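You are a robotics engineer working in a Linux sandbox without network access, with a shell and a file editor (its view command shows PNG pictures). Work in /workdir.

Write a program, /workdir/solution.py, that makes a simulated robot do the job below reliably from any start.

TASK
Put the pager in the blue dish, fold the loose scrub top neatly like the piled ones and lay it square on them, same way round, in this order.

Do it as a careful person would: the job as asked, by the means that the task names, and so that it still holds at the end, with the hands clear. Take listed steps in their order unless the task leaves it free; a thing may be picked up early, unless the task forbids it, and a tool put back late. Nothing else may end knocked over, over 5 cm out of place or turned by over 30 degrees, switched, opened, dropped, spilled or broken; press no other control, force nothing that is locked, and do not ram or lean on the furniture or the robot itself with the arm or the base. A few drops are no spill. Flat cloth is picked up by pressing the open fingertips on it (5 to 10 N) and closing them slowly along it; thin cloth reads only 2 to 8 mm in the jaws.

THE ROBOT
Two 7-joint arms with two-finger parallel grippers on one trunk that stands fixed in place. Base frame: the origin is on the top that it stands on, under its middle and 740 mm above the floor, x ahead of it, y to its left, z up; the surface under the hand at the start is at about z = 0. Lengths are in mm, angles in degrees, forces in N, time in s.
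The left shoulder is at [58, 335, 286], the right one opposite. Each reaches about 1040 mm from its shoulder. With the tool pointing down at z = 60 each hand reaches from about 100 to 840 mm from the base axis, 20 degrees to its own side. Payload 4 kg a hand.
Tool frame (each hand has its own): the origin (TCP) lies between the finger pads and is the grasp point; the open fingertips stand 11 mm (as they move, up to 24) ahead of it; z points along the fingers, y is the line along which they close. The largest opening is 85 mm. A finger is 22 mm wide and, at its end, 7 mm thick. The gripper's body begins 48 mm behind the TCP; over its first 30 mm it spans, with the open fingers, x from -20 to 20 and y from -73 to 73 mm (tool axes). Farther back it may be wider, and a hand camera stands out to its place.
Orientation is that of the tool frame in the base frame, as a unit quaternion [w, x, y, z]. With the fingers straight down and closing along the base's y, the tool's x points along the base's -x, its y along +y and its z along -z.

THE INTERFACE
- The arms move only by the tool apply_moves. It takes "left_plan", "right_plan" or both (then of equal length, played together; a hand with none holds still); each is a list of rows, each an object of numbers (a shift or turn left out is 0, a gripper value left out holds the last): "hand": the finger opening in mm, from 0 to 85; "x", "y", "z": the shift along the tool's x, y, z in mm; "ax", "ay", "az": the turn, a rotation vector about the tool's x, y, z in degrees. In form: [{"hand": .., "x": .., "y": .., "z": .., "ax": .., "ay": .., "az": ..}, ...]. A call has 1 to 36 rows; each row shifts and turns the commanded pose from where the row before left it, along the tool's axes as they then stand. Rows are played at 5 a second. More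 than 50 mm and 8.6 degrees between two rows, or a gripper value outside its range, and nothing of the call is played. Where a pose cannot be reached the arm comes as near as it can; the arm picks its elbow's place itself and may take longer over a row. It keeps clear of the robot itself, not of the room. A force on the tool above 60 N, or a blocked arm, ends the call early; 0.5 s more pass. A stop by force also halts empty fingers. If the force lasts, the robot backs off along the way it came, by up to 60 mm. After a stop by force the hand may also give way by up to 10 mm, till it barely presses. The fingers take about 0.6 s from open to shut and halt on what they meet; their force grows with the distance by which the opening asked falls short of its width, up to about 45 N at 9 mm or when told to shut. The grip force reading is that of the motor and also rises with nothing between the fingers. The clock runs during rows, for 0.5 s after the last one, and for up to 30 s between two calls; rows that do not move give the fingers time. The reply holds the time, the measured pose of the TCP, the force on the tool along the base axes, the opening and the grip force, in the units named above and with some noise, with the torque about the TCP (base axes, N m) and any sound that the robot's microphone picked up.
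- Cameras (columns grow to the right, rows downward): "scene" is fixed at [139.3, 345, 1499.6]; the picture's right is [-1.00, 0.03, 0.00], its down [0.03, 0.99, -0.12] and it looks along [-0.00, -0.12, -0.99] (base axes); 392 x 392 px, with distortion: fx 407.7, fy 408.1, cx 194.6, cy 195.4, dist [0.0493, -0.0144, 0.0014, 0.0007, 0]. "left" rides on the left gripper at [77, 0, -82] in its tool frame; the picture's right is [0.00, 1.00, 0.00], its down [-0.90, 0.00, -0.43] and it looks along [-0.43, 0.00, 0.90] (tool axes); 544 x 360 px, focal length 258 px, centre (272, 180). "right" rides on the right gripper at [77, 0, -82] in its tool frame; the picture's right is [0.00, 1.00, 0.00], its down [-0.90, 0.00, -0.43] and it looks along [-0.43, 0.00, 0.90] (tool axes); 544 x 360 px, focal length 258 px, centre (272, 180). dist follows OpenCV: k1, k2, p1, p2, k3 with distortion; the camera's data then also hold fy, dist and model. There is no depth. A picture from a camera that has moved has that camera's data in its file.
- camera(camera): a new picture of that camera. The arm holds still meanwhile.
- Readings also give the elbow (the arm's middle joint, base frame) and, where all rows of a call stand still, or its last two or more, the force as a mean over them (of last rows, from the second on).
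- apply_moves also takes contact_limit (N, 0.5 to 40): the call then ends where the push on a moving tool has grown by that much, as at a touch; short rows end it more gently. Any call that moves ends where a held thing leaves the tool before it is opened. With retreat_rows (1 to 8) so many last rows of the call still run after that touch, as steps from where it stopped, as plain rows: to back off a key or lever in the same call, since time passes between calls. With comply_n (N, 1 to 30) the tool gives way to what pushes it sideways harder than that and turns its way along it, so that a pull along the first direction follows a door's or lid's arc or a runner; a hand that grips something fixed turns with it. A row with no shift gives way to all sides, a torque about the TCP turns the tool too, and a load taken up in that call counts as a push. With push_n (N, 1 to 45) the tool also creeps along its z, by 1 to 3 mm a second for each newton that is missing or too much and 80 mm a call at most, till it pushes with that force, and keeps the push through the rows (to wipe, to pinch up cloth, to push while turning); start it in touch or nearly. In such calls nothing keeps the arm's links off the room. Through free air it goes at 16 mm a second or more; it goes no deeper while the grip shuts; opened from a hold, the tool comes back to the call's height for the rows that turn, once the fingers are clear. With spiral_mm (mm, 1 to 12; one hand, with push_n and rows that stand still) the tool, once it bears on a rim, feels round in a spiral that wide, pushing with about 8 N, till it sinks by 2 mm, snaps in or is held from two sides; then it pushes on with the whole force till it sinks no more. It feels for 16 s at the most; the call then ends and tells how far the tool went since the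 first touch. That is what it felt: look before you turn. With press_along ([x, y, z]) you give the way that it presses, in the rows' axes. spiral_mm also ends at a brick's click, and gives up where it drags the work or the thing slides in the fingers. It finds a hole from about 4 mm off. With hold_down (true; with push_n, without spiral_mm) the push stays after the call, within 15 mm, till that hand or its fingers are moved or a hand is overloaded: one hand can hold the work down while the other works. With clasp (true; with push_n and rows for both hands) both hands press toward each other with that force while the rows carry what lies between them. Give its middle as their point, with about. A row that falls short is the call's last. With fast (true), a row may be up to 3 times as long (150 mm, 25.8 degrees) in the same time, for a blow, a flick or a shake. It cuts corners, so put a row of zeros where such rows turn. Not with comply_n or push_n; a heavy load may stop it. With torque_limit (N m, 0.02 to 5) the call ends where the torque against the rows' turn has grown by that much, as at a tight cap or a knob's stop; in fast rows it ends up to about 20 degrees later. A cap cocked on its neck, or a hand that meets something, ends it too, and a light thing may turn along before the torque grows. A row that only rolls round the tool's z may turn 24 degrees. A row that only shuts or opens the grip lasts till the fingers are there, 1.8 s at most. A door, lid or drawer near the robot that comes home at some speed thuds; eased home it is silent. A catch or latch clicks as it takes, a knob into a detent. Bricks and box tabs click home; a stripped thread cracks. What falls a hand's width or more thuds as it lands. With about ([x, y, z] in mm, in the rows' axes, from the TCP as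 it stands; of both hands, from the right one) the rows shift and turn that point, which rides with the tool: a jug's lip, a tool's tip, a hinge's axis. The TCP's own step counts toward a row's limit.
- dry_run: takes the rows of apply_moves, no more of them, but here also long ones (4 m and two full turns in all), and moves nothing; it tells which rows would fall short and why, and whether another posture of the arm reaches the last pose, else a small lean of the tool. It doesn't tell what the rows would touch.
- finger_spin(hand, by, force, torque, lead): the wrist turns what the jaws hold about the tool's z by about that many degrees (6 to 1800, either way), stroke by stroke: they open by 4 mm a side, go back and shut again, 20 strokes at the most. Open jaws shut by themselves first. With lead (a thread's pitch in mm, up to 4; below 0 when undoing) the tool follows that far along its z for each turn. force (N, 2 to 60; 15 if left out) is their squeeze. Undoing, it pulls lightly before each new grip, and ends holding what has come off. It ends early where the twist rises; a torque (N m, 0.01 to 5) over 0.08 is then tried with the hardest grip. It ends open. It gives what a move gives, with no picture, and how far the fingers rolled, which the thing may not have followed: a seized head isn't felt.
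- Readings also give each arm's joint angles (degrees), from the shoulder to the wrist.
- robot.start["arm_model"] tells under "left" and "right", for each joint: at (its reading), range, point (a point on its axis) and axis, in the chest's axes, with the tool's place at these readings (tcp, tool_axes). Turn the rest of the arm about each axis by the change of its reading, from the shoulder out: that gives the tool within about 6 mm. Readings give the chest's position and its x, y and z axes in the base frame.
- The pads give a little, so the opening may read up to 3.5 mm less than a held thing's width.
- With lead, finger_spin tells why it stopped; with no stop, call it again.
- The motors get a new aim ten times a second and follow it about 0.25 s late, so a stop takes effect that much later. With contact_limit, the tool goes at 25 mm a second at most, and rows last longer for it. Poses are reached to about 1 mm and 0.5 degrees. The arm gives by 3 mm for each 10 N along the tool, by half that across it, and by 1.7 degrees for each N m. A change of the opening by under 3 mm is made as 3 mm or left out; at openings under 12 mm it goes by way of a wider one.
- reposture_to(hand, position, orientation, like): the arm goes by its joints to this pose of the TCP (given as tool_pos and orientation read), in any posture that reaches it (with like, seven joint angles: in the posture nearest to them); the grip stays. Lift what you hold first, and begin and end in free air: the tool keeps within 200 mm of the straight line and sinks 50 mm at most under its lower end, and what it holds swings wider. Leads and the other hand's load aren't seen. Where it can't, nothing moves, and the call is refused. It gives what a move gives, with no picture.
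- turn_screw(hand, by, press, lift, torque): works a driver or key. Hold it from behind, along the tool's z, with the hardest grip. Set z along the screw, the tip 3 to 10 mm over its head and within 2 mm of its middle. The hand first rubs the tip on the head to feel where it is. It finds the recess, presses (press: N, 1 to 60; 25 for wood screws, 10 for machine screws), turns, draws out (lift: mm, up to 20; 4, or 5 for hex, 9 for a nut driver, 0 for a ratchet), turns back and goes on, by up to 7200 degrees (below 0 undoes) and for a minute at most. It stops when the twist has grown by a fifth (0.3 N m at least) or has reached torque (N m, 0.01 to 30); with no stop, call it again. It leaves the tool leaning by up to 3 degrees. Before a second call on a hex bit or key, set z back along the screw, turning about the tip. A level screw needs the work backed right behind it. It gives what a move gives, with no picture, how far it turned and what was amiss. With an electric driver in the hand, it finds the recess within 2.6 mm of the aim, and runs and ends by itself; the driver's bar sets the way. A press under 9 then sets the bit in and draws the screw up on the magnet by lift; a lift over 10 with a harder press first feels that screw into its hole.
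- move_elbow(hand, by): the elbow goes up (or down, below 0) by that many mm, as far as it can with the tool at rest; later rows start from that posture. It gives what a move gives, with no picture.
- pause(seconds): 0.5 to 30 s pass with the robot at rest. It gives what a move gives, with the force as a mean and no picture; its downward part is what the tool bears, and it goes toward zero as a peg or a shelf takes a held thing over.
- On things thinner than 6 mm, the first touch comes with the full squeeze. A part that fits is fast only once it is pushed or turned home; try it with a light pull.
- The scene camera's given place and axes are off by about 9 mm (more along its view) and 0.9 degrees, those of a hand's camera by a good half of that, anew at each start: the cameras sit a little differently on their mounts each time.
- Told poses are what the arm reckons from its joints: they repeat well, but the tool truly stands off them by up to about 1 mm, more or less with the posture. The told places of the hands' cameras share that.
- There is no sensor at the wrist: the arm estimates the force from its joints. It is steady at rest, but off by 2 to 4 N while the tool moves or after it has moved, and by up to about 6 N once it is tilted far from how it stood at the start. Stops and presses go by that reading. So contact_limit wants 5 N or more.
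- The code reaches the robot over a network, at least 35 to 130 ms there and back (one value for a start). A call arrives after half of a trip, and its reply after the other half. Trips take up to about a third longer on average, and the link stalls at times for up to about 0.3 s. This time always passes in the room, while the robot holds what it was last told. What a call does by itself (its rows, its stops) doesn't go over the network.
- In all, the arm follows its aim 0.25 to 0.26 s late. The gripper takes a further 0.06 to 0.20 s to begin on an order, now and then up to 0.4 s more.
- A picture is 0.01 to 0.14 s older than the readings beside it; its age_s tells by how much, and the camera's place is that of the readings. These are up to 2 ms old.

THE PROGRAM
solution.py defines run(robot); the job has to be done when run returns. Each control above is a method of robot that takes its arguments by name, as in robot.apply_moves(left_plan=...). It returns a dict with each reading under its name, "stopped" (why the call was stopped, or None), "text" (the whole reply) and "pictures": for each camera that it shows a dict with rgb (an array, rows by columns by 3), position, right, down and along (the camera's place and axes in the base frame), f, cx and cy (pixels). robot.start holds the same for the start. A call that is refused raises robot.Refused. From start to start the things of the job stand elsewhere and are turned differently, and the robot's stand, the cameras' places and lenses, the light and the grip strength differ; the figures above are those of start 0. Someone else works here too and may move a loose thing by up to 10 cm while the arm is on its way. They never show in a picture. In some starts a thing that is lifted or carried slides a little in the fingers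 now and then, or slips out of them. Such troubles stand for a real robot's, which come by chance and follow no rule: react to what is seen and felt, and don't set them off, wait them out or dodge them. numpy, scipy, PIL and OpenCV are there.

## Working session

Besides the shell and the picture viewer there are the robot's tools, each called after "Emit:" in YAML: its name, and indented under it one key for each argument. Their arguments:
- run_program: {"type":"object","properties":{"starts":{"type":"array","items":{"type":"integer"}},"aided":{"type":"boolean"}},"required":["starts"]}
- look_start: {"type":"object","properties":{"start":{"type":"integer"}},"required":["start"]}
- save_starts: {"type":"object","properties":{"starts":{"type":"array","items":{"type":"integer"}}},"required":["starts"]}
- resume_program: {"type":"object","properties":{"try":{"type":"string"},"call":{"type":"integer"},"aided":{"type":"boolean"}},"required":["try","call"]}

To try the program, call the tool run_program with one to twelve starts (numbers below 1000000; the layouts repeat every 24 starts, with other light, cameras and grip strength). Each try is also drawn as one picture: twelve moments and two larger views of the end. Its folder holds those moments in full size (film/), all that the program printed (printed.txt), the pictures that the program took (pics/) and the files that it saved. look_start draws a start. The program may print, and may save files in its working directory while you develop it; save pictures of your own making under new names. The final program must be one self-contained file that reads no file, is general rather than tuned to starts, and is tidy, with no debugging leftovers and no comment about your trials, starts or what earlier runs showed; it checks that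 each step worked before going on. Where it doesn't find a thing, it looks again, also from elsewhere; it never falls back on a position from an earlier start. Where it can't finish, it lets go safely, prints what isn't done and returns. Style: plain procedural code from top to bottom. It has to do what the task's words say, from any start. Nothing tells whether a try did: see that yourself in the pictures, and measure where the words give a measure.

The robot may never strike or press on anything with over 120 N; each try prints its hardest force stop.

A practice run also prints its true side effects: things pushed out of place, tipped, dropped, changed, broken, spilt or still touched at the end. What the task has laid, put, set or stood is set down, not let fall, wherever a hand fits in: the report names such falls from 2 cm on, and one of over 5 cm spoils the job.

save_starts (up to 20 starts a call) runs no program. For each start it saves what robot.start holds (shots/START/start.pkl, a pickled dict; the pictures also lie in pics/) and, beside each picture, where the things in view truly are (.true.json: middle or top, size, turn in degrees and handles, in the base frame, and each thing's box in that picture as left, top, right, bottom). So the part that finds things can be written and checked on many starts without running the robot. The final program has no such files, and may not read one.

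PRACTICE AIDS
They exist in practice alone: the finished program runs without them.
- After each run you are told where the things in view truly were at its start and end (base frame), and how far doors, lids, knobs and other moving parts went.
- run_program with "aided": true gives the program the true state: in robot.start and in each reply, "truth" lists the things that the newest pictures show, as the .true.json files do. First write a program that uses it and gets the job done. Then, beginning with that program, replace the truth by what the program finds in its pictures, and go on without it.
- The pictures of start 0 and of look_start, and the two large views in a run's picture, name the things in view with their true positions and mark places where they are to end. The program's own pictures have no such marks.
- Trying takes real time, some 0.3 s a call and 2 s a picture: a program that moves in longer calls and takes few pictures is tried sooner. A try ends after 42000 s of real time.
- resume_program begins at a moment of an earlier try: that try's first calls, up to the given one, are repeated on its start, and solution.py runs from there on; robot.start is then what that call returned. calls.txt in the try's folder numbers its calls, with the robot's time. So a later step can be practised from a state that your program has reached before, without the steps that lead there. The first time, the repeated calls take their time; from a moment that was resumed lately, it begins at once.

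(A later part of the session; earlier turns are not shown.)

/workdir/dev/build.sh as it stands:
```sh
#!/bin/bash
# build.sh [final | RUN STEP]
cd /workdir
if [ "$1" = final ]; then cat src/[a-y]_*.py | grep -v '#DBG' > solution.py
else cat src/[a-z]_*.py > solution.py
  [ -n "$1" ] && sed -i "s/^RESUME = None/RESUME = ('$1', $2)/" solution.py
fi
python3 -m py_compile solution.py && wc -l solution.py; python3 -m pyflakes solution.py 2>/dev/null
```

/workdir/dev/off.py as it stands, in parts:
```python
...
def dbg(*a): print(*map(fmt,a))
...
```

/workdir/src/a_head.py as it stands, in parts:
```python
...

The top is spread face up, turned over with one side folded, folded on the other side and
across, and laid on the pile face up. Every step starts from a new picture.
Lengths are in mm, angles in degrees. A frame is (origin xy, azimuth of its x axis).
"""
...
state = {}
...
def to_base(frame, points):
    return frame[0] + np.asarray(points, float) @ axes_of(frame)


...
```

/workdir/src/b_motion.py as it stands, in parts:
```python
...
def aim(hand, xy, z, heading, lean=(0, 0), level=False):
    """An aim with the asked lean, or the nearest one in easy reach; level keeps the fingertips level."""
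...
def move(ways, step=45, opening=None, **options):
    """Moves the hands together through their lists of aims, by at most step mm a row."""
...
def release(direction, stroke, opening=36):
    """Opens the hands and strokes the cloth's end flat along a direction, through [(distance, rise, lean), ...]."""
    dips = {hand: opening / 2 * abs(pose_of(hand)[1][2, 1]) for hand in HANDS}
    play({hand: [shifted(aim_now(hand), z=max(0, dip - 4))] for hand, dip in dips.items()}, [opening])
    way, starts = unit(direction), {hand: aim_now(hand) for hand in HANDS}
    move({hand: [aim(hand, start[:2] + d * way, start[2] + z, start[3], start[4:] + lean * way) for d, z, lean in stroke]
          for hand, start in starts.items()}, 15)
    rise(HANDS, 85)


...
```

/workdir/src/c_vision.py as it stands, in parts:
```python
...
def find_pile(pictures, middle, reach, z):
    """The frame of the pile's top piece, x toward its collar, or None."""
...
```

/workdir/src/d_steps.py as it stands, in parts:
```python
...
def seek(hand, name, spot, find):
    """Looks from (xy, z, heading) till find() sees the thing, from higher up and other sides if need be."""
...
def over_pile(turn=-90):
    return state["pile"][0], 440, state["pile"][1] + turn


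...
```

```bash
cd /workdir && sed -n 830,1200p solution.py
```

```text
            break
    if reading(hand, "width") < PAGER_SIZE[1] - 6:
        raise Trouble("the pager slipped out of the fingers")
    set_opening([hand], 62)
    rise([hand], 60)


def put_pager_in_dish():
    upright = np.zeros((1, 2))
    hand = min(HANDS, key=lambda hand: sum(strain(hand, xyz(state[name][0], 25), upright)[0]
                                           for name in ("pager", "dish")))
    other = HANDS[hand == "left"]
    hover({other: (SHOULDER[other][:2] + (330, 150 if other == "left" else -150), 350, 0)})
    pager = state["pager"]
    for _ in range(7):
        pager = locate_pager(hand, pager)
        if norm(pager[0] - state["dish"][0]) < 200:
            state["dish"] = seek(hand, "the dish", (state["dish"][0], 220, aim_now(hand)[3]),
                                 lambda pictures: find_dish(pictures, state["dish"][0], 300))
            corners = to_local(state["dish"], to_base(pager, rectangle(PAGER_SIZE)))
            if np.all(abs(corners) < np.array(DISH_SIZE) / 2):
                return
        try:
            bring_pager(hand, pick_pager(hand, pager))
        except Trouble as trouble:
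            print(f"Taking the pager anew: {trouble}.")
            let_go()
        now = aim_now(hand)
        pager = (now[:2], now[3])
    raise Trouble("the pager would not stay in the fingers")


def over_pile(turn=-90):
    return state["pile"][0], 440, state["pile"][1] + turn


def over_packet():
    return state["packet"][0], 440, state["packet"][1] - 90 * state["side"]


def locate_pile(turn=-90):
    pile = seek("right", "the pile", over_pile(turn),
                lambda pictures: find_pile(pictures, state["pile"][0], 420, state.get("pile height", 60) - 10))
    return pile


def measure_pile():
    """Finds the pile's place and, by a light touch, its height."""
    set_room(state["edge"], locate_pile())
    xy, heading = state["pile"][0], aim_now("right")[3]
    move({"right": [aim("right", xy, 150, heading, level=True)]})
    move({"right": [aim("right", xy, 20, heading, level=True)]}, 10, contact_limit=7)
    state["pile height"] = aim_now("right")[2] - tip_height(aim_now("right"), 85)
    rise(["right"], 150)


def locate_shoulder():
    """The loose top's frame as seen from right above its flat shoulder."""
    top = state["top"]
    for _ in range(4):
        hover({"left": (to_base(top, (-55, -230)), 150, top[1] - 28)})
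        seen = find_outline([look("left")], "cloth", neck_outline(-330, -60), top, 3, 30)
        if seen is not None and norm(to_local(top, to_base(seen, (-55, -230))) - (-55, -230)) < 20:
            return seen
        middle = to_base(top, (-150, -50))
        top = seen or seek("left", "the loose top", (middle, 480, top[1]),
                           lambda pictures: find_loose_top(pictures, middle, 600))
    raise Trouble("could not find the loose top's shoulder")


def spread_top():
    """Lifts the top by a shoulder and the hem's corner on that side, and lays it out in the lane, face up."""
    set_lane()
    top, flip = locate_shoulder(), 90 * (state["side"] - 1)
    pinch({"left": (to_base(top, (shoulder_x(232) - 6.5, -232)), top[1] - 28, 0)})
    carry({"left": [(to_base(top, (-70, -120)), 220, top[1] + 20)]})
    corner = seek("right", "the hem's corner", (to_base(top, (-145, -365)), 170, top[1] + 150 + flip),
                  lambda pictures: find_hem_corner(pictures, top))
    pinch({"right": (to_base(corner, (23, 23)), corner[1] + 90 + flip, 0)}, height=-1)
    near = 115 + max(to_local(state["lane"], SHOULDER[hand][:2])[0] for hand in HANDS)
    far = 453
    while far > 350 and (min(off_pile(lane(far - 5, y)) for y in (25, 125)) < 40 or in_room(lane(far, 605))[0] > 20):
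        far -= 5
    way = [(238, 630), (near + 120, 600), (near, far - near + 35), (far - 300, 340), (far, 40)]
    left = [(278, 425, 330, 45), (258, 545, 500, 70)] + [(x, 605, z, 70) for x, z in way]
    right = [(238, 85, 250, 130), (248, 50, 500, 100)] + [(min(x, far - 5), 25, z, 90) for x, z in way]
    carry({"left": [(lane(x, y), z, facing(turn)) for x, y, z, turn in left],
           "right": [(lane(x, y), z, facing(turn + flip)) for x, y, z, turn in right]})
    release(facing(0), [(5, 0, 0), (7, 15, 0)], opening=40)
    state["body"] = (lane(far - 212, 665), facing(90))


def look_at_top(right, left, find_hem):
    """Looks at both ends of the top as it lies in the lane.

    Gives the picture of the neck, the neck's frame and what find_hem() sees in the body's frame.
    """
    body, heading = state["body"], facing(90 * state["side"])
    spots = {hand: (to_base(body, (x, -30)), 280, heading) for hand, x in zip(HANDS, (-60, HEM + 60))}
    hover(spots)

    def find_neck(pictures):
        neck = find_outline(pictures, "cloth", neck_outline(right, left), body, 4)
        return neck and (pictures, neck)

    pictures, neck = seek("left", "the collar", spots["left"], find_neck)
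    state["body"] = (neck[0], facing(90))
    return pictures, neck, seek("right", "the hem", spots["right"], find_hem)


def hem_near(pictures, y):
    """The hem's edge at y of the body's frame; its usual place if it touches the pile."""
    hem = edge_point(pictures, state["body"], (HEM, y), 180, z=3)
    return np.array([HEM, y]) if hem is None and off_pile(to_base(state["body"], (HEM, y))) < 33 else hem


def table_width(frame, point):
    """How far the table reaches from a point of a frame, straight across the lane."""
    return -in_room(to_base(frame, point))[0] / unit(facing(0) - state["room"][1])[0]


def turn_over():
    """Lifts the top by its far fold line and lays it face down toward the robot, that side folded in."""
    _, neck, hem = look_at_top(-150, 130, lambda pictures: hem_near(pictures, -164))
    spots = to_base(neck, (shoulder_x(155) - 18, -155)), to_base(state["body"], hem + (22, 0))
    heading = facing(90 * state["side"])
    pinch({hand: (spot, heading, 0) for hand, spot in zip(HANDS, spots)})
    past_edge = table_width(state["lane"], (0, 450)) < 460
    hang = [(488, 520), (488, 400)] if past_edge else [(560, 540), (470, 450)]
    way = [(to_local(state["lane"], spots[0])[0] - 28, 100), (338, 540), *hang, (288, 300), (70, 110), (0, 33)]
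    carry({hand: [(lane(x, y), z, heading) for x, z in way] for hand, y in zip(HANDS, (631, 25))})
    release(facing(180), [(20, 0, 0), (22, 15, 0)])
    state["body"] = (lane(135, 666), facing(90))


def fold_far_side():
    """Folds the far side in by its sleeve and the hem's corner."""
    pictures, _, (near, far) = look_at_top(-250, 60, lambda shown: find_strip_end(shown, state["body"], (125, 255)))
    body, heading = state["body"], facing(90 * state["side"])
    reach = min(table_width(body, (-120, 0)) - 20, 300)
    sleeve = edge_point(pictures, body, (shoulder_x(reach - 15), 15 - reach), 0, 20, 3)
    fold = edge_point(pictures, body, (-100, 138), 90)
    if sleeve is None or fold is None:
        raise Trouble("the top does not lie flat")
    half = np.clip(SHOULDER_WIDTH - fold[1] + 4, 134, 148)
    spots = {"left": np.array([sleeve[0] - 36, -reach]), "right": far + (22, 22)}
    travels = {"left": 2 * (reach - half - 27), "right": 2 * (near[1] - far[1] - 22 - HEM_WIDTH - 22)}
    pinch({hand: (to_base(body, spot), heading, 0) for hand, spot in spots.items()}, height=0)
    ways = {}
    for hand, spot in spots.items():
        radius = (travels[hand] - 18) / 2
        arc = [(18 + radius * (1 - c), 29 + 0.9 * radius * s) for c, s in map(unit, range(30, 180, 30))]
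        ways[hand] = [(to_base(body, spot + (0, y)), z, heading) for y, z in arc + [(travels[hand], 36)]]
    carry(ways, 25)
    release(facing(180), [(31, 0, 0), (33, 15, 0)])


def look_at_strip():
    """Checks the top as folded lengthwise. Gives the picture of its neck, its hem's corners and its chest's middle."""
    halves = (SHOULDER_WIDTH / 2,) * 2
    pictures, _, corners = look_at_top(-110, 110, lambda pictures: find_strip_end(pictures, state["body"], halves))
    sides = [edge_point(pictures, state["body"], (-150, side * halves[0]), side * 90, 160) for side in (1, -1)]
    if any(side is None for side in sides) or corners[0][1] - corners[1][1] > HEM_WIDTH + 45:
        raise Trouble("the sides did not stay folded")
    return pictures, corners, (sides[0] + sides[1]) / 2


def bite_corners(left, right, toward):
    """Bites two corners of the strip, given in the body's frame. Gives the frame of that end, x along the strip."""
    spots = dict(zip(HANDS, to_base(state["body"], [left, right])))
    middle = (spots["left"] + spots["right"]) / 2
    end = (middle, azimuth(to_base(state["body"], toward) - middle))
    heading = end[1] - 90 * state["side"]
    hover({hand: (spot, 200, heading) for hand, spot in spots.items()})
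    pinch({hand: (spot, heading, 0) for hand, spot in spots.items()}, 42, 3, end[1], 4)
    state["bites"] = {hand: to_local(end, spot) for hand, spot in spots.items()}
    return end


def carry_end(*legs):
    """Carries the bitten end along legs of (frame, [(x, z, slope of the cloth), ...]); a slanting end stays so."""
    carry({hand: [(to_base(frame, (x - inset * unit(slope)[0], 0.99 * y)), 24 + z - inset * unit(slope)[1],
                   frame[1] - 90 * state["side"]) for frame, way in legs for x, z, slope in way]
           for hand, (inset, y) in state["bites"].items()})


def lay_end_down(frame, way):
    """Brings the bitten end down low and taut along a way, and strokes it flat."""
    carry_end((frame, way))
    release(frame[1], [(0, -3, 0), (55, -3, 0), (57, 15, 0)])


def fold_hem_over():
    """Draws the strip toward the pile by its hem, and folds the hem over to the shoulders: face down."""
    _, (near, far), chest = look_at_strip()
    hem = bite_corners(far + (15, 6), near + (15, -6), chest)
    carry_end((hem, [(27, 80, 130), (57, 200, 110), (-23, 260, 130), (-133, 260, 140), (22, 280, 90), (110, 265, 60)]))
    guess = (to_base(hem, (402 - COLLAR_TIP, 0)), hem[1])
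    pictures = [look(hand) for hand in HANDS]
    neck = ((find_outline(pictures, "cloth", neck_outline(-125, 125), guess, 4) or guess)[0], hem[1])
    sides = [edge_point(pictures, neck, (-110, side * SHOULDER_WIDTH / 2), side * 90, 100) for side in (1, -1)]
    chest = to_base(neck, (-110, 0) if any(side is None for side in sides) else (sides[0] + sides[1]) / 2)
    chest = (chest, azimuth(chest - hem[0]))
    lay_end_down(chest, [(-105, 190, 45), (-48, 90, 25), (-20, 36, 10), (0, 18, 0)])
    state["packet"] = (to_base(chest, (110 + COLLAR_TIP - PILE_SIZE[0] / 2, 0)), chest[1])


def fold_shoulders_over():
    """Draws the strip beside the pile by its shoulders, and folds them over the hem: face up.

    The hands stay low, or the sleeves would fall open.
    """
    pictures, corners, _ = look_at_strip()
    shoulders = find_shoulders(pictures, state["body"])
    if shoulders is None:
        raise Trouble("could not find the strip's shoulders")
    neck = bite_corners(shoulders[0] + (-25, -6), shoulders[1] + (-25, 6), np.mean(corners, 0))
    guess = (room(-385, 232), state["room"][1] + 192)
    carry_end((neck, [(-15, 50, 150)]),
              (guess, [(-420, 80, 140), (-575, 100, 130), (-450, 130, 100), (-340, 115, 50), (-170, 115, 28)]))
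    pictures = [look(hand) for hand in HANDS]
    sides = [edge_point(pictures, guess, (-70, side * HEM_WIDTH / 2), side * 90, 80, 10, 70) for side in (1, -1)]
    end = edge_point(pictures, guess, (0, 0), 0, 220, 6, 70)
    hem = to_base(guess, (0 if end is None else end[0], 0 if any(side is None for side in sides) else sum(sides)[1] / 2))
    hem = (hem, azimuth(hem - to_base(guess, (-575, 0))))
    lay_end_down(hem, [(-66, 120, 24), (-6, 115, 20), (20, 70, 12), (30, 32, 6), (34, 14, 0)])
    state["packet"] = (to_base(hem, (85 - PILE_SIZE[0] / 2, 0)), hem[1])


def fold_across():
    if state["side"] > 0:
        fold_hem_over()
    else:
        fold_shoulders_over()


def press_and_slide(ways, z, push):
    """Presses the open fingertips lightly on the cloth at height z and slides it along {hand: [(xy, heading), ...]}."""
    paths = {}
    for hand, way in ways.items():
        aims = [aim(hand, xy, z + 19, heading, level=True) for xy, heading in way]
        paths[hand] = [shifted(target, z=tip_height(target, 60) - 19) for target in aims]
    move({hand: [shifted(path[0], z=75)] for hand, path in paths.items()}, opening=60)
    move({hand: [shifted(path[0], z=10), path[0]] for hand, path in paths.items()}, 25)
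    play({hand: path[:1] * 3 + path for hand, path in paths.items()}, push_n=push)
    rise(ways)


def turn_packet():
    """Slides the folded top round so that both hands reach its collar, clear of the robot's post."""
    if state["side"] > 0:
        (x, y, turn), lag, presses = (-275, 238, 24), 12, (85, -130)
    else:
        (x, y, turn), lag, presses = (-160, 215, 172), 4, (-130, 80)
    start, angle = state["packet"]
    end, turn = room(x, y), wrap(state["room"][1] + turn - angle)
    frames = [(start + (end - start) * share, angle + turn * share) for share in np.linspace(0, 1, 11)]
    press_and_slide({hand: [(to_base(frame, (press, 0)), frame[1] + 90 * (state["side"] - 1)) for frame in frames]
                     for hand, press in zip(HANDS, presses)}, 17, 4)
    state["packet"] = (end, angle + turn + lag)


def locate_packet():
    """The folded top's frame (origin between its shoulders), its length from there and its width."""
    guess, side = state["packet"], state["side"]
    packet, length = seek("left", "the folded top", over_packet(), lambda pictures: find_packet(pictures, guess))
    if side < 0:
        untwist("left", aim_now("left"))
    hover({hand: (to_base(packet, (-35, y * side)), 140, packet[1] - 90 * side) for hand, y in zip(HANDS, (150, -55))})
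    shoulders = find_shoulders([look(hand) for hand in HANDS], packet)
    if shoulders is None:
        raise Trouble("could not find the folded top's shoulders")
    return (to_base(packet, shoulders.mean(0)), packet[1]), length, shoulders[0, 1] - shoulders[1, 1]


def carry_packet(frame, way, floor=0):
    """Carries the packet's held end through [(x, z), ...] of a frame."""
    ways = {hand: [] for hand in HANDS}
    for hand, (y, lean) in state["grips"].items():
        for x, z in way:
            xy = to_base(frame, (x, y))
            ways[hand].append((xy, 24 + floor + z, frame[1] - 90, lean * unit(outward(hand, xy))))
    carry(ways, 32)


def lay_on_pile():
    """Takes the packet by its shoulders and hem and lays it on the pile, fold first.

    A face-down packet turns over on the way. A face-up one goes to a pile that the left
    hand only reaches leaning, and that lean makes it hang a little aside.
    """
    side, floor = state["side"], state["pile height"]
    hover({"left": over_packet(), "right": over_pile(90)})
    views = [locate_pile(turn) for turn in (90, -90)]
    pile = state["pile"] = ((views[0][0] + views[1][0]) / 2, views[0][1] + wrap(views[1][1] - views[0][1]) / 2)
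    packet, length, width = locate_packet()
    half, heading, hem = width / 2 - 42, packet[1] - 90 * side, 2 * length - 640
    state["grips"] = {"left": (half, 0 if side > 0 else 42), "right": (-half, 0)}
    opening, creep = 85, 36
    inside = float(np.clip(hem + 35 - opening, 5 if side > 0 else 26, 30))
    spots = {hand: to_base(packet, (-inside - opening / 2, y * side)) for hand, (y, _) in state["grips"].items()}
    pinch({hand: (spot, heading, 0) for hand, spot in spots.items()},
          opening, -2, packet[1] + 180, 10, creep, inside + 8 if side > 0 else 0)
    if side < 0:
        lean_grip("left", norm(aim("left", to_base(pile, (70, -half)), floor + 35, pile[1] + 90)[4:]))

    held, hang = (to_base(packet, (-inside - opening / 2 - creep, 0)), heading + 90), length - inside - opening
    lift = [(-10, 60), (-50, 190), (-110, 310), (-130, 400)] if side > 0 else [(0, 400)]
    carry_packet(held, lift)
    fold = (to_base(pile, ((3 if side > 0 else -5) - length / 2, 0)), pile[1] + 180)
    between = ((to_base(held, (lift[-1][0], 0)) + fold[0]) / 2, held[1] + wrap(fold[1] - held[1]) / 2)
    carry_packet(between, [(0, 430)])
    landing = fold if side > 0 else (to_base(fold, (5, 15)), fold[1])
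    carry_packet(landing, [(30, hang + 70), (30, hang + 25), (20, hang - 10), (-25, hang - 55)], floor)
    carry_packet(fold, [(-120, hang - 130), (70 - hang, 90), (-hang, 25) if side > 0 else (8 - hang, 50)], floor)
    if side > 0:
        release(pile[1], [(44, 0, 12), (88 + inside, -4, 24), (123 + inside, -12, 24)])
    else:
        unpinch(pile[1], opening, floor)
        pat({hand: to_base(fold, (-hang - 16, 1.15 * y)) for hand, (y, _) in state["grips"].items()},
            fold[1] - 90, floor + 11)


def check_result():
    """Looks whether the top lies square on the pile, lettering up."""
    pile, z = state["pile"], state["pile height"]

    def find(pictures):
        words = lettering(pictures, pile[0], 200, z + 22)
        return words and (*words, patches(pictures, "cloth", pile[0], 400, z + 22)[0]["border"])

    hover({"left": (room(-200, 400), 300, facing(0)), "right": over_pile()})
    middle, angle, border = seek("right", "the lettering", over_pile(), find)
    shift = to_local(pile, middle) - LETTERING - (PILE_SIZE[0] / 2 - COLLAR_TIP, 0)
    overhang = abs(to_local(pile, border)).max(0) - np.array(PILE_SIZE) / 2
    if np.any(abs(shift) > (45, 25)) or max(overhang) > 25 or abs(wrap(angle - pile[1] - 90, 180)) > 15:
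        raise Trouble("the top does not lie square on the pile")


def let_go():
    """Lowers what the hands hold till it rests, opens them and lifts them clear."""
    holding = [hand for hand in HANDS if 0.3 < reading(hand, "width") < PAGER_SIZE[1] + 6]
    if holding:
        move({hand: [shifted(aim_now(hand), z=min(0, 26 - aim_now(hand)[2]))] for hand in holding}, contact_limit=8)
    low = [hand for hand in HANDS if aim_now(hand)[2] < 200]
    if low or holding:
        set_opening(set(low + holding), 62)
        rise(set(low + holding), 100)


STEPS = [("finding the things", survey), ("putting the pager in the dish", put_pager_in_dish),
         ("measuring the pile", measure_pile), ("spreading the top", spread_top),
         ("turning it over", turn_over), ("folding its far side", fold_far_side),
         ("folding it across", fold_across), ("turning the packet", turn_packet),
         ("laying it on the pile", lay_on_pile), ("checking that it lies square", check_result)]


def run(robot):
    state.update({"robot": robot, "reply": robot.start, "mount errors": {hand: [] for hand in HANDS}})
    for index, (_, step) in enumerate(STEPS):
        try:
            step()
        except (Trouble, robot.Refused) as trouble:
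            print(f"Stopped: {trouble}. Not done: {', '.join(name for name, _ in STEPS[index:])}.")
            try:
                let_go()
            except (Trouble, robot.Refused) as trouble:
                print(f"Could not clear the hands: {trouble}.")
            return
    print("The pager is in the dish and the folded top lies on the pile.")
```

```bash
cd /workdir && python3 - <<'EOF'
import re
def sub(path, a, b):
    s=open(path).read()
    assert s.count(a)==1, (path, a, s.count(a))
    open(path,'w').write(s.replace(a,b))
sub('src/a_head.py','''The top is spread face up, turned over with one side folded, folded on the other side and
across, and laid on the pile face up. Every step starts from a new picture.
''','''The top is spread face up, turned over with one side folded, and folded on the other side.
It is then folded across by whichever end both hands reach, and laid on the pile face up.
Every step starts from a new picture.
''')
sub('src/b_motion.py','''    move({hand: [aim(hand, start[:2] + d * way, start[2] + z, start[3], start[4:] + lean * way) for d, z, lean in stroke]
          for hand, start in starts.items()}, 15)''','''    move({hand: [aim(hand, now[:2] + d * way, now[2] + z, now[3], now[4:] + lean * way) for d, z, lean in stroke]
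          for hand, now in starts.items()}, 15)''')
sub('src/d_steps.py','''    hem = to_base(guess, (0 if end is None else end[0], 0 if any(side is None for side in sides) else sum(sides)[1] / 2))
''','''    aside = 0 if any(side is None for side in sides) else (sides[0][1] + sides[1][1]) / 2
    hem = to_base(guess, (0 if end is None else end[0], aside))
''')
sub('src/d_steps.py','''    pile = seek("right", "the pile", over_pile(turn),
                lambda pictures: find_pile(pictures, state["pile"][0], 420, state.get("pile height", 60) - 10))
''','''    pile = seek("right", "the pile", over_pile(turn),
                lambda pictures: find_pile(pictures, state["pile"][0], 420, state.get("pile height", 60) - 10))
''')
EOF
grep -n -A6 "^def locate_pile" src/d_steps.py; tail -5 src/a_head.py | cat -A | cut -c1-60; head -3 src/b_motion.py | cat -A | cut -c1-60; tail -4 src/b_motion.py | cat -A | cut -c1-60;  head -3 src/c_vision.py | cat -A | cut -c1-60; grep -n -B12 "finding the things$" src/c_vision.py | cut -c1-100; tail -4 src/c_vision.py | cat -A | cut -c1-60; head -3 src/d_steps.py | cat -A | cut -c1-60; grep -n '#DBG' src/[a-d]_*.py | cut -c1-150
```

```text
223:def locate_pile(turn=-90):
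224-    pile = seek("right", "the pile", over_pile(turn),
225-                lambda pictures: find_pile(pictures, state["pile"][0], 420, state.get("pile height", 60) - 10))
226-    dbg('pile', pile[0], round(pile[1], 1)) #DBG
227-    return pile
228-
229-
    """The top's upper edge from y = right to y = left."""$
    ys = sorted({right, left} | {s * y for _, y in NECKLINE 
    return [(shoulder_x(y), y) for y in ys]$
$
$
$
# ----------------------------------------------------------
# An aim is (x, y, z, heading, lean x, lean y): the fingers 
        target = aim(hand, xy, z + 50, heading)$
        ways[hand] = [shifted(target, z=tip_height(target) -
    move(ways, 25, opening=16)$
    dbg_status('patted') #DBG$
# ----------------------------------------------------------
$
def project(picture, points):$
176-    best = None
177-    for label in range(1, count):
178-        points = cells[(labels == label) & (letters > 0)]
179-        if len(points) > 60:
180-            spread, directions = np.linalg.eigh(np.cov(points.T))
181-            if 18 < np.sqrt(spread[1]) < 40 and np.sqrt(spread[0]) < 9 and (best is None or len(
182-                best = len(points), points.mean(0), azimuth(directions[:, 1])
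183-    return best and best[1:]
184-
185-
186-
187-
188:# ---------------------------------------------------------------- finding the things
                if shoulders is not None:$
                    front = outline.max() - 22 + shoulders[:
                    return (to_base(frame, (front, 0)), fram
    return None$
$
$
# ----------------------------------------------------------
src/b_motion.py:91:        dbg_call(paths, first, options) #DBG
src/b_motion.py:116:    dbg('   untwist', hand, target.round(), reading(hand, "joint angles")) #DBG
src/b_motion.py:121:        dbg('   refused', str(refusal)[:150]) #DBG
src/b_motion.py:124:    dbg('   ->', reading(hand, "joint angles")) #DBG
src/b_motion.py:176:        dbg_status('pinch') #DBG
src/b_motion.py:193:    dbg_status('leaned %d' % lean) #DBG
src/b_motion.py:199:    dbg_status('carried') #DBG
src/b_motion.py:235:    dbg_status('drawn'); dbg_peek() #DBG
src/b_motion.py:236:    move({hand: tug[:6] for hand, tug in tugs.items()}, 10); dbg_status('tugged'); dbg_peek(); tugs = {hand: tug[6:] for hand, tug
src/b_motion.py:247:    dbg_status('patted') #DBG
src/c_vision.py:236:    state['score']=best[0] #DBG
src/c_vision.py:265:    dbg('  outline', name, 'moved', to_local(guess, frame[0]), round(frame[1] - guess[1], 1), 'share', round(share, 2)) #DBG
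src/c_vision.py:326:                dbg('  packet L', round(outline.max() - np.percentile(outline, 8)), 'W', round(edges[0][1] - edges[1][1]), round(e
src/d_steps.py:8:    dbg_look(hand, picture) #DBG
src/d_steps.py:14:            dbg('  mount', hand, error * [1, 1, 1, 57.3]) #DBG
src/d_steps.py:41:        dbg('  not seen:', name) #DBG
src/d_steps.py:130:            dbg('survey', {k: (v[0].round().tolist(), round(v[1], 1)) for k, v in found.items()}) #DBG
src/d_steps.py:140:        dbg('  pager', pager[0], round(pager[1]), round(state['score'], 2)) #DBG
src/d_steps.py:184:    dbg_status('set down') #DBG
src/d_steps.py:202:            dbg('  in dish', abs(corners).max(0)) #DBG
src/d_steps.py:226:    dbg('pile', pile[0], round(pile[1], 1)) #DBG
src/d_steps.py:237:    dbg_status('pile height %.1f' % state["pile height"]) #DBG
src/d_steps.py:258:    dbg('lane', state["lane"], state["side"]) #DBG
src/d_steps.py:264:    dbg('corner', corner[0], round(corner[1])) #DBG
src/d_steps.py:270:    dbg('near', near, 'far', far) #DBG
src/d_steps.py:295:    dbg('neck', neck[0], round(neck[1] - facing(90), 1)) #DBG
src/d_steps.py:314:    dbg('hem', hem, 'spots', spots) #DBG
src/d_steps.py:337:    dbg('near', near, 'far', far, 'fold', fold, 'sleeve', sleeve, 'reach', reach, 'travels', travels) #DBG
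src/d_steps.py:353:    dbg('strip', corners, sides, [edge_point(pictures, state["body"], (x, -141), -90, 8) for x in (-40, -70, -100, -130)]) #DBG
src/d_steps.py:368:    dbg_peek() #DBG
src/d_steps.py:396:    dbg('mid-arc', neck[0], sides, 'axis', hem[1], chest[1]) #DBG
src/d_steps.py:408:    dbg('shoulders', shoulders) #DBG
src/d_steps.py:421:    dbg('mid-arc', sides, end, in_room(hem[0]), hem[1] - state["room"][1]) #DBG
src/d_steps.py:442:    dbg_status('slid') #DBG
src/d_steps.py:468:    dbg('packet', packet, 'length', length, 'near', shoulders) #DBG
src/d_steps.py:499:    dbg('inside', inside) #DBG
src/d_steps.py:505:    dbg_peek() #DBG
src/d_steps.py:536:    dbg('lettering', shift, wrap(angle - pile[1] - 90, 180), 'overhang', overhang) #DBG
src/d_steps.py:537:    dbg_extra() #DBG
src/d_steps.py:562:    first = dbg_begin(robot) #DBG
src/d_steps.py:564:        if dbg_step(index, first): continue #DBG
```

```bash
cd /workdir && python3 - <<'EOF'
def sub(path, a, b):
    s=open(path).read()
    assert s.count(a)==1, (path, a, s.count(a))
    open(path,'w').write(s.replace(a,b))
sub('src/d_steps.py','''    pile = seek("right", "the pile", over_pile(turn),
                lambda pictures: find_pile(pictures, state["pile"][0], 420, state.get("pile height", 60) - 10))
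    dbg('pile', pile[0], round(pile[1], 1)) #DBG
    return pile
''','''    return seek("right", "the pile", over_pile(turn),
                lambda pictures: find_pile(pictures, state["pile"][0], 420, state.get("pile height", 60) - 10))
''')
sub('src/c_vision.py','''best[1:]




# ---------------------------------------------------------------- finding''','''best[1:]


# ---------------------------------------------------------------- finding''')
s=open('src/b_motion.py').read()
s=s.lstrip('\n')
s=s.rstrip('\n')+'\n\n\n'
open('src/b_motion.py','w').write(s)
EOF
dev/build.sh final; awk 'length>120{print FILENAME": "FNR}' solution.py; python3 - <<'EOF'
import re
s=open('/workdir/solution.py').read()
print([s[:m.start()].count('\n') for m in re.finditer(r'\n\n\n\n',s)])
print([s[:m.start()].count('\n') for m in re.finditer(r'[^\n]\n\n?(def |# ------)',s)])
print(re.findall(r'dbg|DBG|truth|open\(',s))
EOF
python3 -m pycodestyle --max-line-length=120 solution.py 2>&1 | head; cat dev/mock.py | head -60
```

```text
1199 solution.py
[]
[35, 93, 329, 514, 656, 708, 762]
[]
python3.13: No module named pycodestyle
exec(open('/workdir/dev/off.py').read())
os.makedirs('/tmp/mock',exist_ok=True); os.chdir('/tmp/mock')
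B=len(sys.argv)>1 and sys.argv[1]=='B'
W=(np.array([230,-540.]) if B else np.zeros(2),44.6 if B else 0)
def w(p): return to_base(W,p)
def wf(p,a): return (w(p),W[1]+a)
SC=dict(pile=wf((370,-320),184),dish=wf((390,640),150),pager=wf((170,-70),83),top=wf((513,298),0))
if B:
    L=int(sys.argv[2]); T=truth(L); p=T.get('folded teal scrub top49'); d=T.get('blue dish') or {3:dict(centre=[124,208],yaw=150),16:dict(centre=[76,154],yaw=146),19:dict(centre=[46,163],yaw=144)}[L]
    W=(456*unit(44.8)-598*unit(44.8),44.8)
    SC=dict(pile=(np.array(p['centre'][:2]),p['yaw']+90),dish=(np.array(d['centre'][:2]),d['yaw']+90),pager=(np.array([440,-450.]),20),top=(np.array(T['teal scrub top']['neck'][:2]),44.8))
exec(os.environ.get('SC',''))
class Mock:
    class Refused(Exception): pass
    def __init__(s):
        s.p={'left':np.array([442,624,279.]),'right':np.array([375,23,295.])}; s.R={h:orientation(180,(0,0)) for h in HANDS}
        s.w={h:85.2 for h in HANDS}; s.t=0; s.rel={'left':140,'right':133}; s.start=s.reply(None); s.held=None
    def reply(s,stop):
        r={'time_s':s.t,'stopped':stop,'text':''}
        for h in HANDS:
            q=Rotation.from_matrix(s.R[h]).as_quat(); r.update({h+'_tool_pos':list(s.p[h]),h+'_orientation':[q[3],*q[:3]],h+'_width':s.w[h],h+'_contact_force':[0,0,0],h+'_joint angles':[0]*6+[s.rel[h]*(-1 if h=='left' else 1)]})
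        return r
    def apply_moves(s,contact_limit=None,push_n=None,**plans):
        stop=None; assert len({len(v) for v in plans.values()})==1
        for k,rows in plans.items():
            h=k[:-5]; assert 1<=len(rows)<=36; worst=0; ml=0; mr=0
            for r in rows:
                d=np.array([r['x'],r['y'],r['z']]); a=np.array([r['ax'],r['ay'],r['az']]); assert norm(d)<=50 and norm(a)<=8.6
                s.p[h]=s.p[h]+s.R[h]@d; s.R[h]=s.R[h]@Rotation.from_rotvec(a,degrees=True).as_matrix()
                if 'hand' in r:
                    assert 0<=r['hand']<=85; s.w[h]=max(r['hand'],4)
                    if r['hand']==37: s.w[h]=45; s.held=h
                    elif s.held==h: s.held=None; SC['pager']=(s.p[h][:2].copy(),azimuth(s.R[h][:,0]))
                ln=np.degrees(np.arccos(np.clip(-s.R[h][2,2],-1,1)))*unit(azimuth(s.R[h][:,2])); hd=-azimuth(orientation(0,ln).T@s.R[h][:,0])
                s.rel[h]+=wrap(hd-outward(h,s.p[h])-s.rel[h]); worst=max(worst,strain(h,s.p[h],ln[None])[0]); ml=max(ml,norm(ln)); mr=max(mr,abs(s.rel[h]))
                if contact_limit and D['step']==2 and s.p[h][2]<72: stop='contact'; break
            if worst>2500 or ml>25 or mr>160: print('      !',h,s.p[h].round(),'strain',round(worst**.5),'lean',round(ml),ln.round(),'rel',round(mr))
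        s.t+=len(rows)*.2+.5; return s.reply(stop)
    def reposture_to(s,hand,position,orientation,like):
        w,x,y,z=orientation; s.p[hand]=np.array(position); s.R[hand]=Rotation.from_quat([x,y,z,w]).as_matrix(); return s.reply(None)
    def camera(s,camera):
        h=camera; A=s.R[h]@TC; pic=dict(position=s.p[h]+s.R[h]@[77,0,-82.],right=A[:,0],down=A[:,1],along=A[:,2],f=258.,cx=272.,cy=180.)
        v,u=np.mgrid[:360,:544]; ray=A[:,2]+((u-272)/258)[...,None]*A[:,0]+((v-180)/258)[...,None]*A[:,1]
        def at(z): return pic['position'][:2]+ray[...,:2]*((z-pic['position'][2])/np.minimum(ray[...,2],-1e-3))[...,None]
        im=np.full((360,544,3),190,'u1'); im[to_local(W,at(0))[...,0]>598]=90
        def poly(fr,pts,z,c):
            m=np.zeros((1600,1600),'u1'); cv2.fillPoly(m,[np.round(np.array(pts)+800).astype('i4')],1)
            L=(to_local(fr,at(z))+800).astype('f4'); im[cv2.remap(m,L[...,0],L[...,1],cv2.INTER_NEAREST)>0]=c
        teal=(70,150,140); st=D['step']; b=state.get('body'); text=lambda fr,c,z:poly((to_base(fr,c),fr[1]),rectangle((12,100)),z,(240,240,240))
        if st<=3:
            poly(SC['top'],neck_outline(-364,120)+[(-300,200),(-380,-260),(-281,-290)],4,teal); text(SC['top'],LETTERING,6)
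            if s.w['left']<10: poly((to_base(SC['top'],(-140,-380)),SC['top'][1]+65),[(0,0),(400,0),(0,220)],2,teal)
        if st==4: poly(b,neck_outline(-190,220)+[(-660,220),(-660,-200)],4,teal)
        if st==5: poly(b,neck_outline(-310,135)+[(-660,135),(-660,-250),(-263,-250),(-280,-310)],4,teal)
        if st==6:
            if s.w['left']<10: b=(to_base((room(-382,230),state['room'][1]+8),(660,0)),state['room'][1]+8) if B else (to_base(b,(-268,6)),b[1])
            poly(b,neck_outline(-141,141)+[(-660,136),(-660,-136)],6,teal)
        if st==8: poly((to_base(state['packet'],(165,0)),state['packet'][1]),neck_outline(-141,141)+[(-352,138),(-352,-138)],12,teal)
        poly(SC['dish'],rectangle(DISH_SIZE),20,(20,60,170)); poly(SC['pile'],PILE_OUTLINE,50,teal); text(SC['pile'],(-16,-72),60)
        if not s.held:
```

```bash
cd /workdir && (timeout 500 python3 dev/mock.py 2>&1 | tail -8); cp solution.py dev/final_v1.py; dev/build.sh final; cmp solution.py dev/final_v1.py
```

```text
      ! left [ 508. -207.  280.] strain 0 lean 27 [ 8. -8.] rel 39
  carried t=156/5  |l [508, -207, 280] w4 F[0, 0, 0] j3=0 |r [525, -410, 281] w4 F[0, 0, 0] j3=0
  carried t=158/5  |l [283, -226, 108] w4 F[0, 0, 0] j3=0 |r [297, -426, 108] w4 F[0, 0, 0] j3=0
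      ! right [ 169. -435.   94.] strain 0 lean 26 [-26.  -2.] rel 64
      ! right [ 169. -435.  179.] strain 0 lean 26 [-26.  -2.] rel 44
== 9 checking that it lies square calls 96 t=162/5
lettering [-7.2  2.7] 0.007102 overhang [-13.7  -4.6]
The pager is in the dish and the folded top lies on the pile.
1199 solution.py
```

```bash
cd /workdir && cmp solution.py dev/final_v1.py && grep -c DBG solution.py; ls runs | tail -3
```

```text
0
056_start29
056_start51
057_start64
```

Emit:
run_program:
  starts: [200,201]
  aided: false

```text
start 200: the program ran to its end; ended at 233 s after 106 calls; force stops 0; side effects: none; picture: runs/058_start200/film.png
truly, at the start (base frame, mm): pager middle [64.0, -101.0, 10.0], turned -114.0 degrees; dish top [273.0, 624.0, 4.0], turned 103.0 degrees; teal scrub top middle [283.0, 264.0, 7.0], its own corners (two of the hem, then the upper outer ends) [[532.0, 400.0, 2.0], [331.0, -53.0, 2.0], [347.0, -42.0, 5.0], [233.0, 325.0, 9.0]], the middle of its top edge [467.0, 324.0, 6.0], 49% lying open; blue dish middle [273.0, 624.0, 13.0], turned 103.0 degrees; folded teal scrub top middle [398.0, -302.0, 49.0], turned 90.0 degrees; folded teal scrub top middle [388.0, -298.0, 29.0], turned 91.0 degrees; folded teal scrub top middle [381.0, -301.0, 9.0], turned 89.0 degrees
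truly, at the end (base frame, mm): pager middle [274.0, 627.0, 14.0], turned 103.0 degrees; dish top [273.0, 624.0, 4.0], turned 103.0 degrees; teal scrub top middle [414.0, -303.0, 70.0], its own corners (two of the hem, then the upper outer ends) [[277.0, -353.0, 69.0], [261.0, -234.0, 77.0], [374.0, -337.0, 74.0], [341.0, -371.0, 69.0]], the middle of its top edge [249.0, -300.0, 61.0], 28% lying open; folded teal scrub top middle [398.0, -302.0, 49.0], turned 90.0 degrees; folded teal scrub top middle [388.0, -298.0, 29.0], turned 91.0 degrees; folded teal scrub top middle [381.0, -301.0, 9.0], turned 89.0 degrees
Taking the pager anew: stopped in row 5 (left hand): the held thing left the tool; the commanded pose is now the measured one.
The pager is in the dish and the folded top lies on the pile.

start 201: the program ran to its end; ended at 274 s after 104 calls; force stops 0; side effects: none; picture: runs/058_start201/film.png
truly, at the start (base frame, mm): pager middle [273.0, -113.0, 10.0], turned 124.0 degrees; dish top [184.0, 637.0, 4.0], turned 99.0 degrees; teal scrub top middle [342.0, 270.0, 7.0], its own corners (two of the hem, then the upper outer ends) [[595.0, 397.0, 2.0], [379.0, -48.0, 2.0], [396.0, -38.0, 5.0], [294.0, 332.0, 9.0]], the middle of its top edge [528.0, 323.0, 6.0], 48% lying open; blue dish middle [184.0, 637.0, 13.0], turned 99.0 degrees
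truly, at the end (base frame, mm): pager middle [184.0, 640.0, 14.0], turned -81.0 degrees; dish top [185.0, 638.0, 4.0], turned 99.0 degrees; teal scrub top middle [385.0, -339.0, 70.0], its own corners (two of the hem, then the upper outer ends) [[250.0, -424.0, 63.0], [264.0, -239.0, 70.0], [319.0, -387.0, 73.0], [304.0, -446.0, 70.0]], the middle of its top edge [204.0, -358.0, 61.0], 29% lying open; folded teal scrub top middle [371.0, -334.0, 49.0], turned 95.0 degrees; folded teal scrub top middle [362.0, -336.0, 29.0], turned 96.0 degrees; folded teal scrub top middle [356.0, -339.0, 9.0], turned 93.0 degrees; long red sample tube middle [497.0, -545.0, 59.0], turned 90.0 degrees
The pager is in the dish and the folded top lies on the pile.
```

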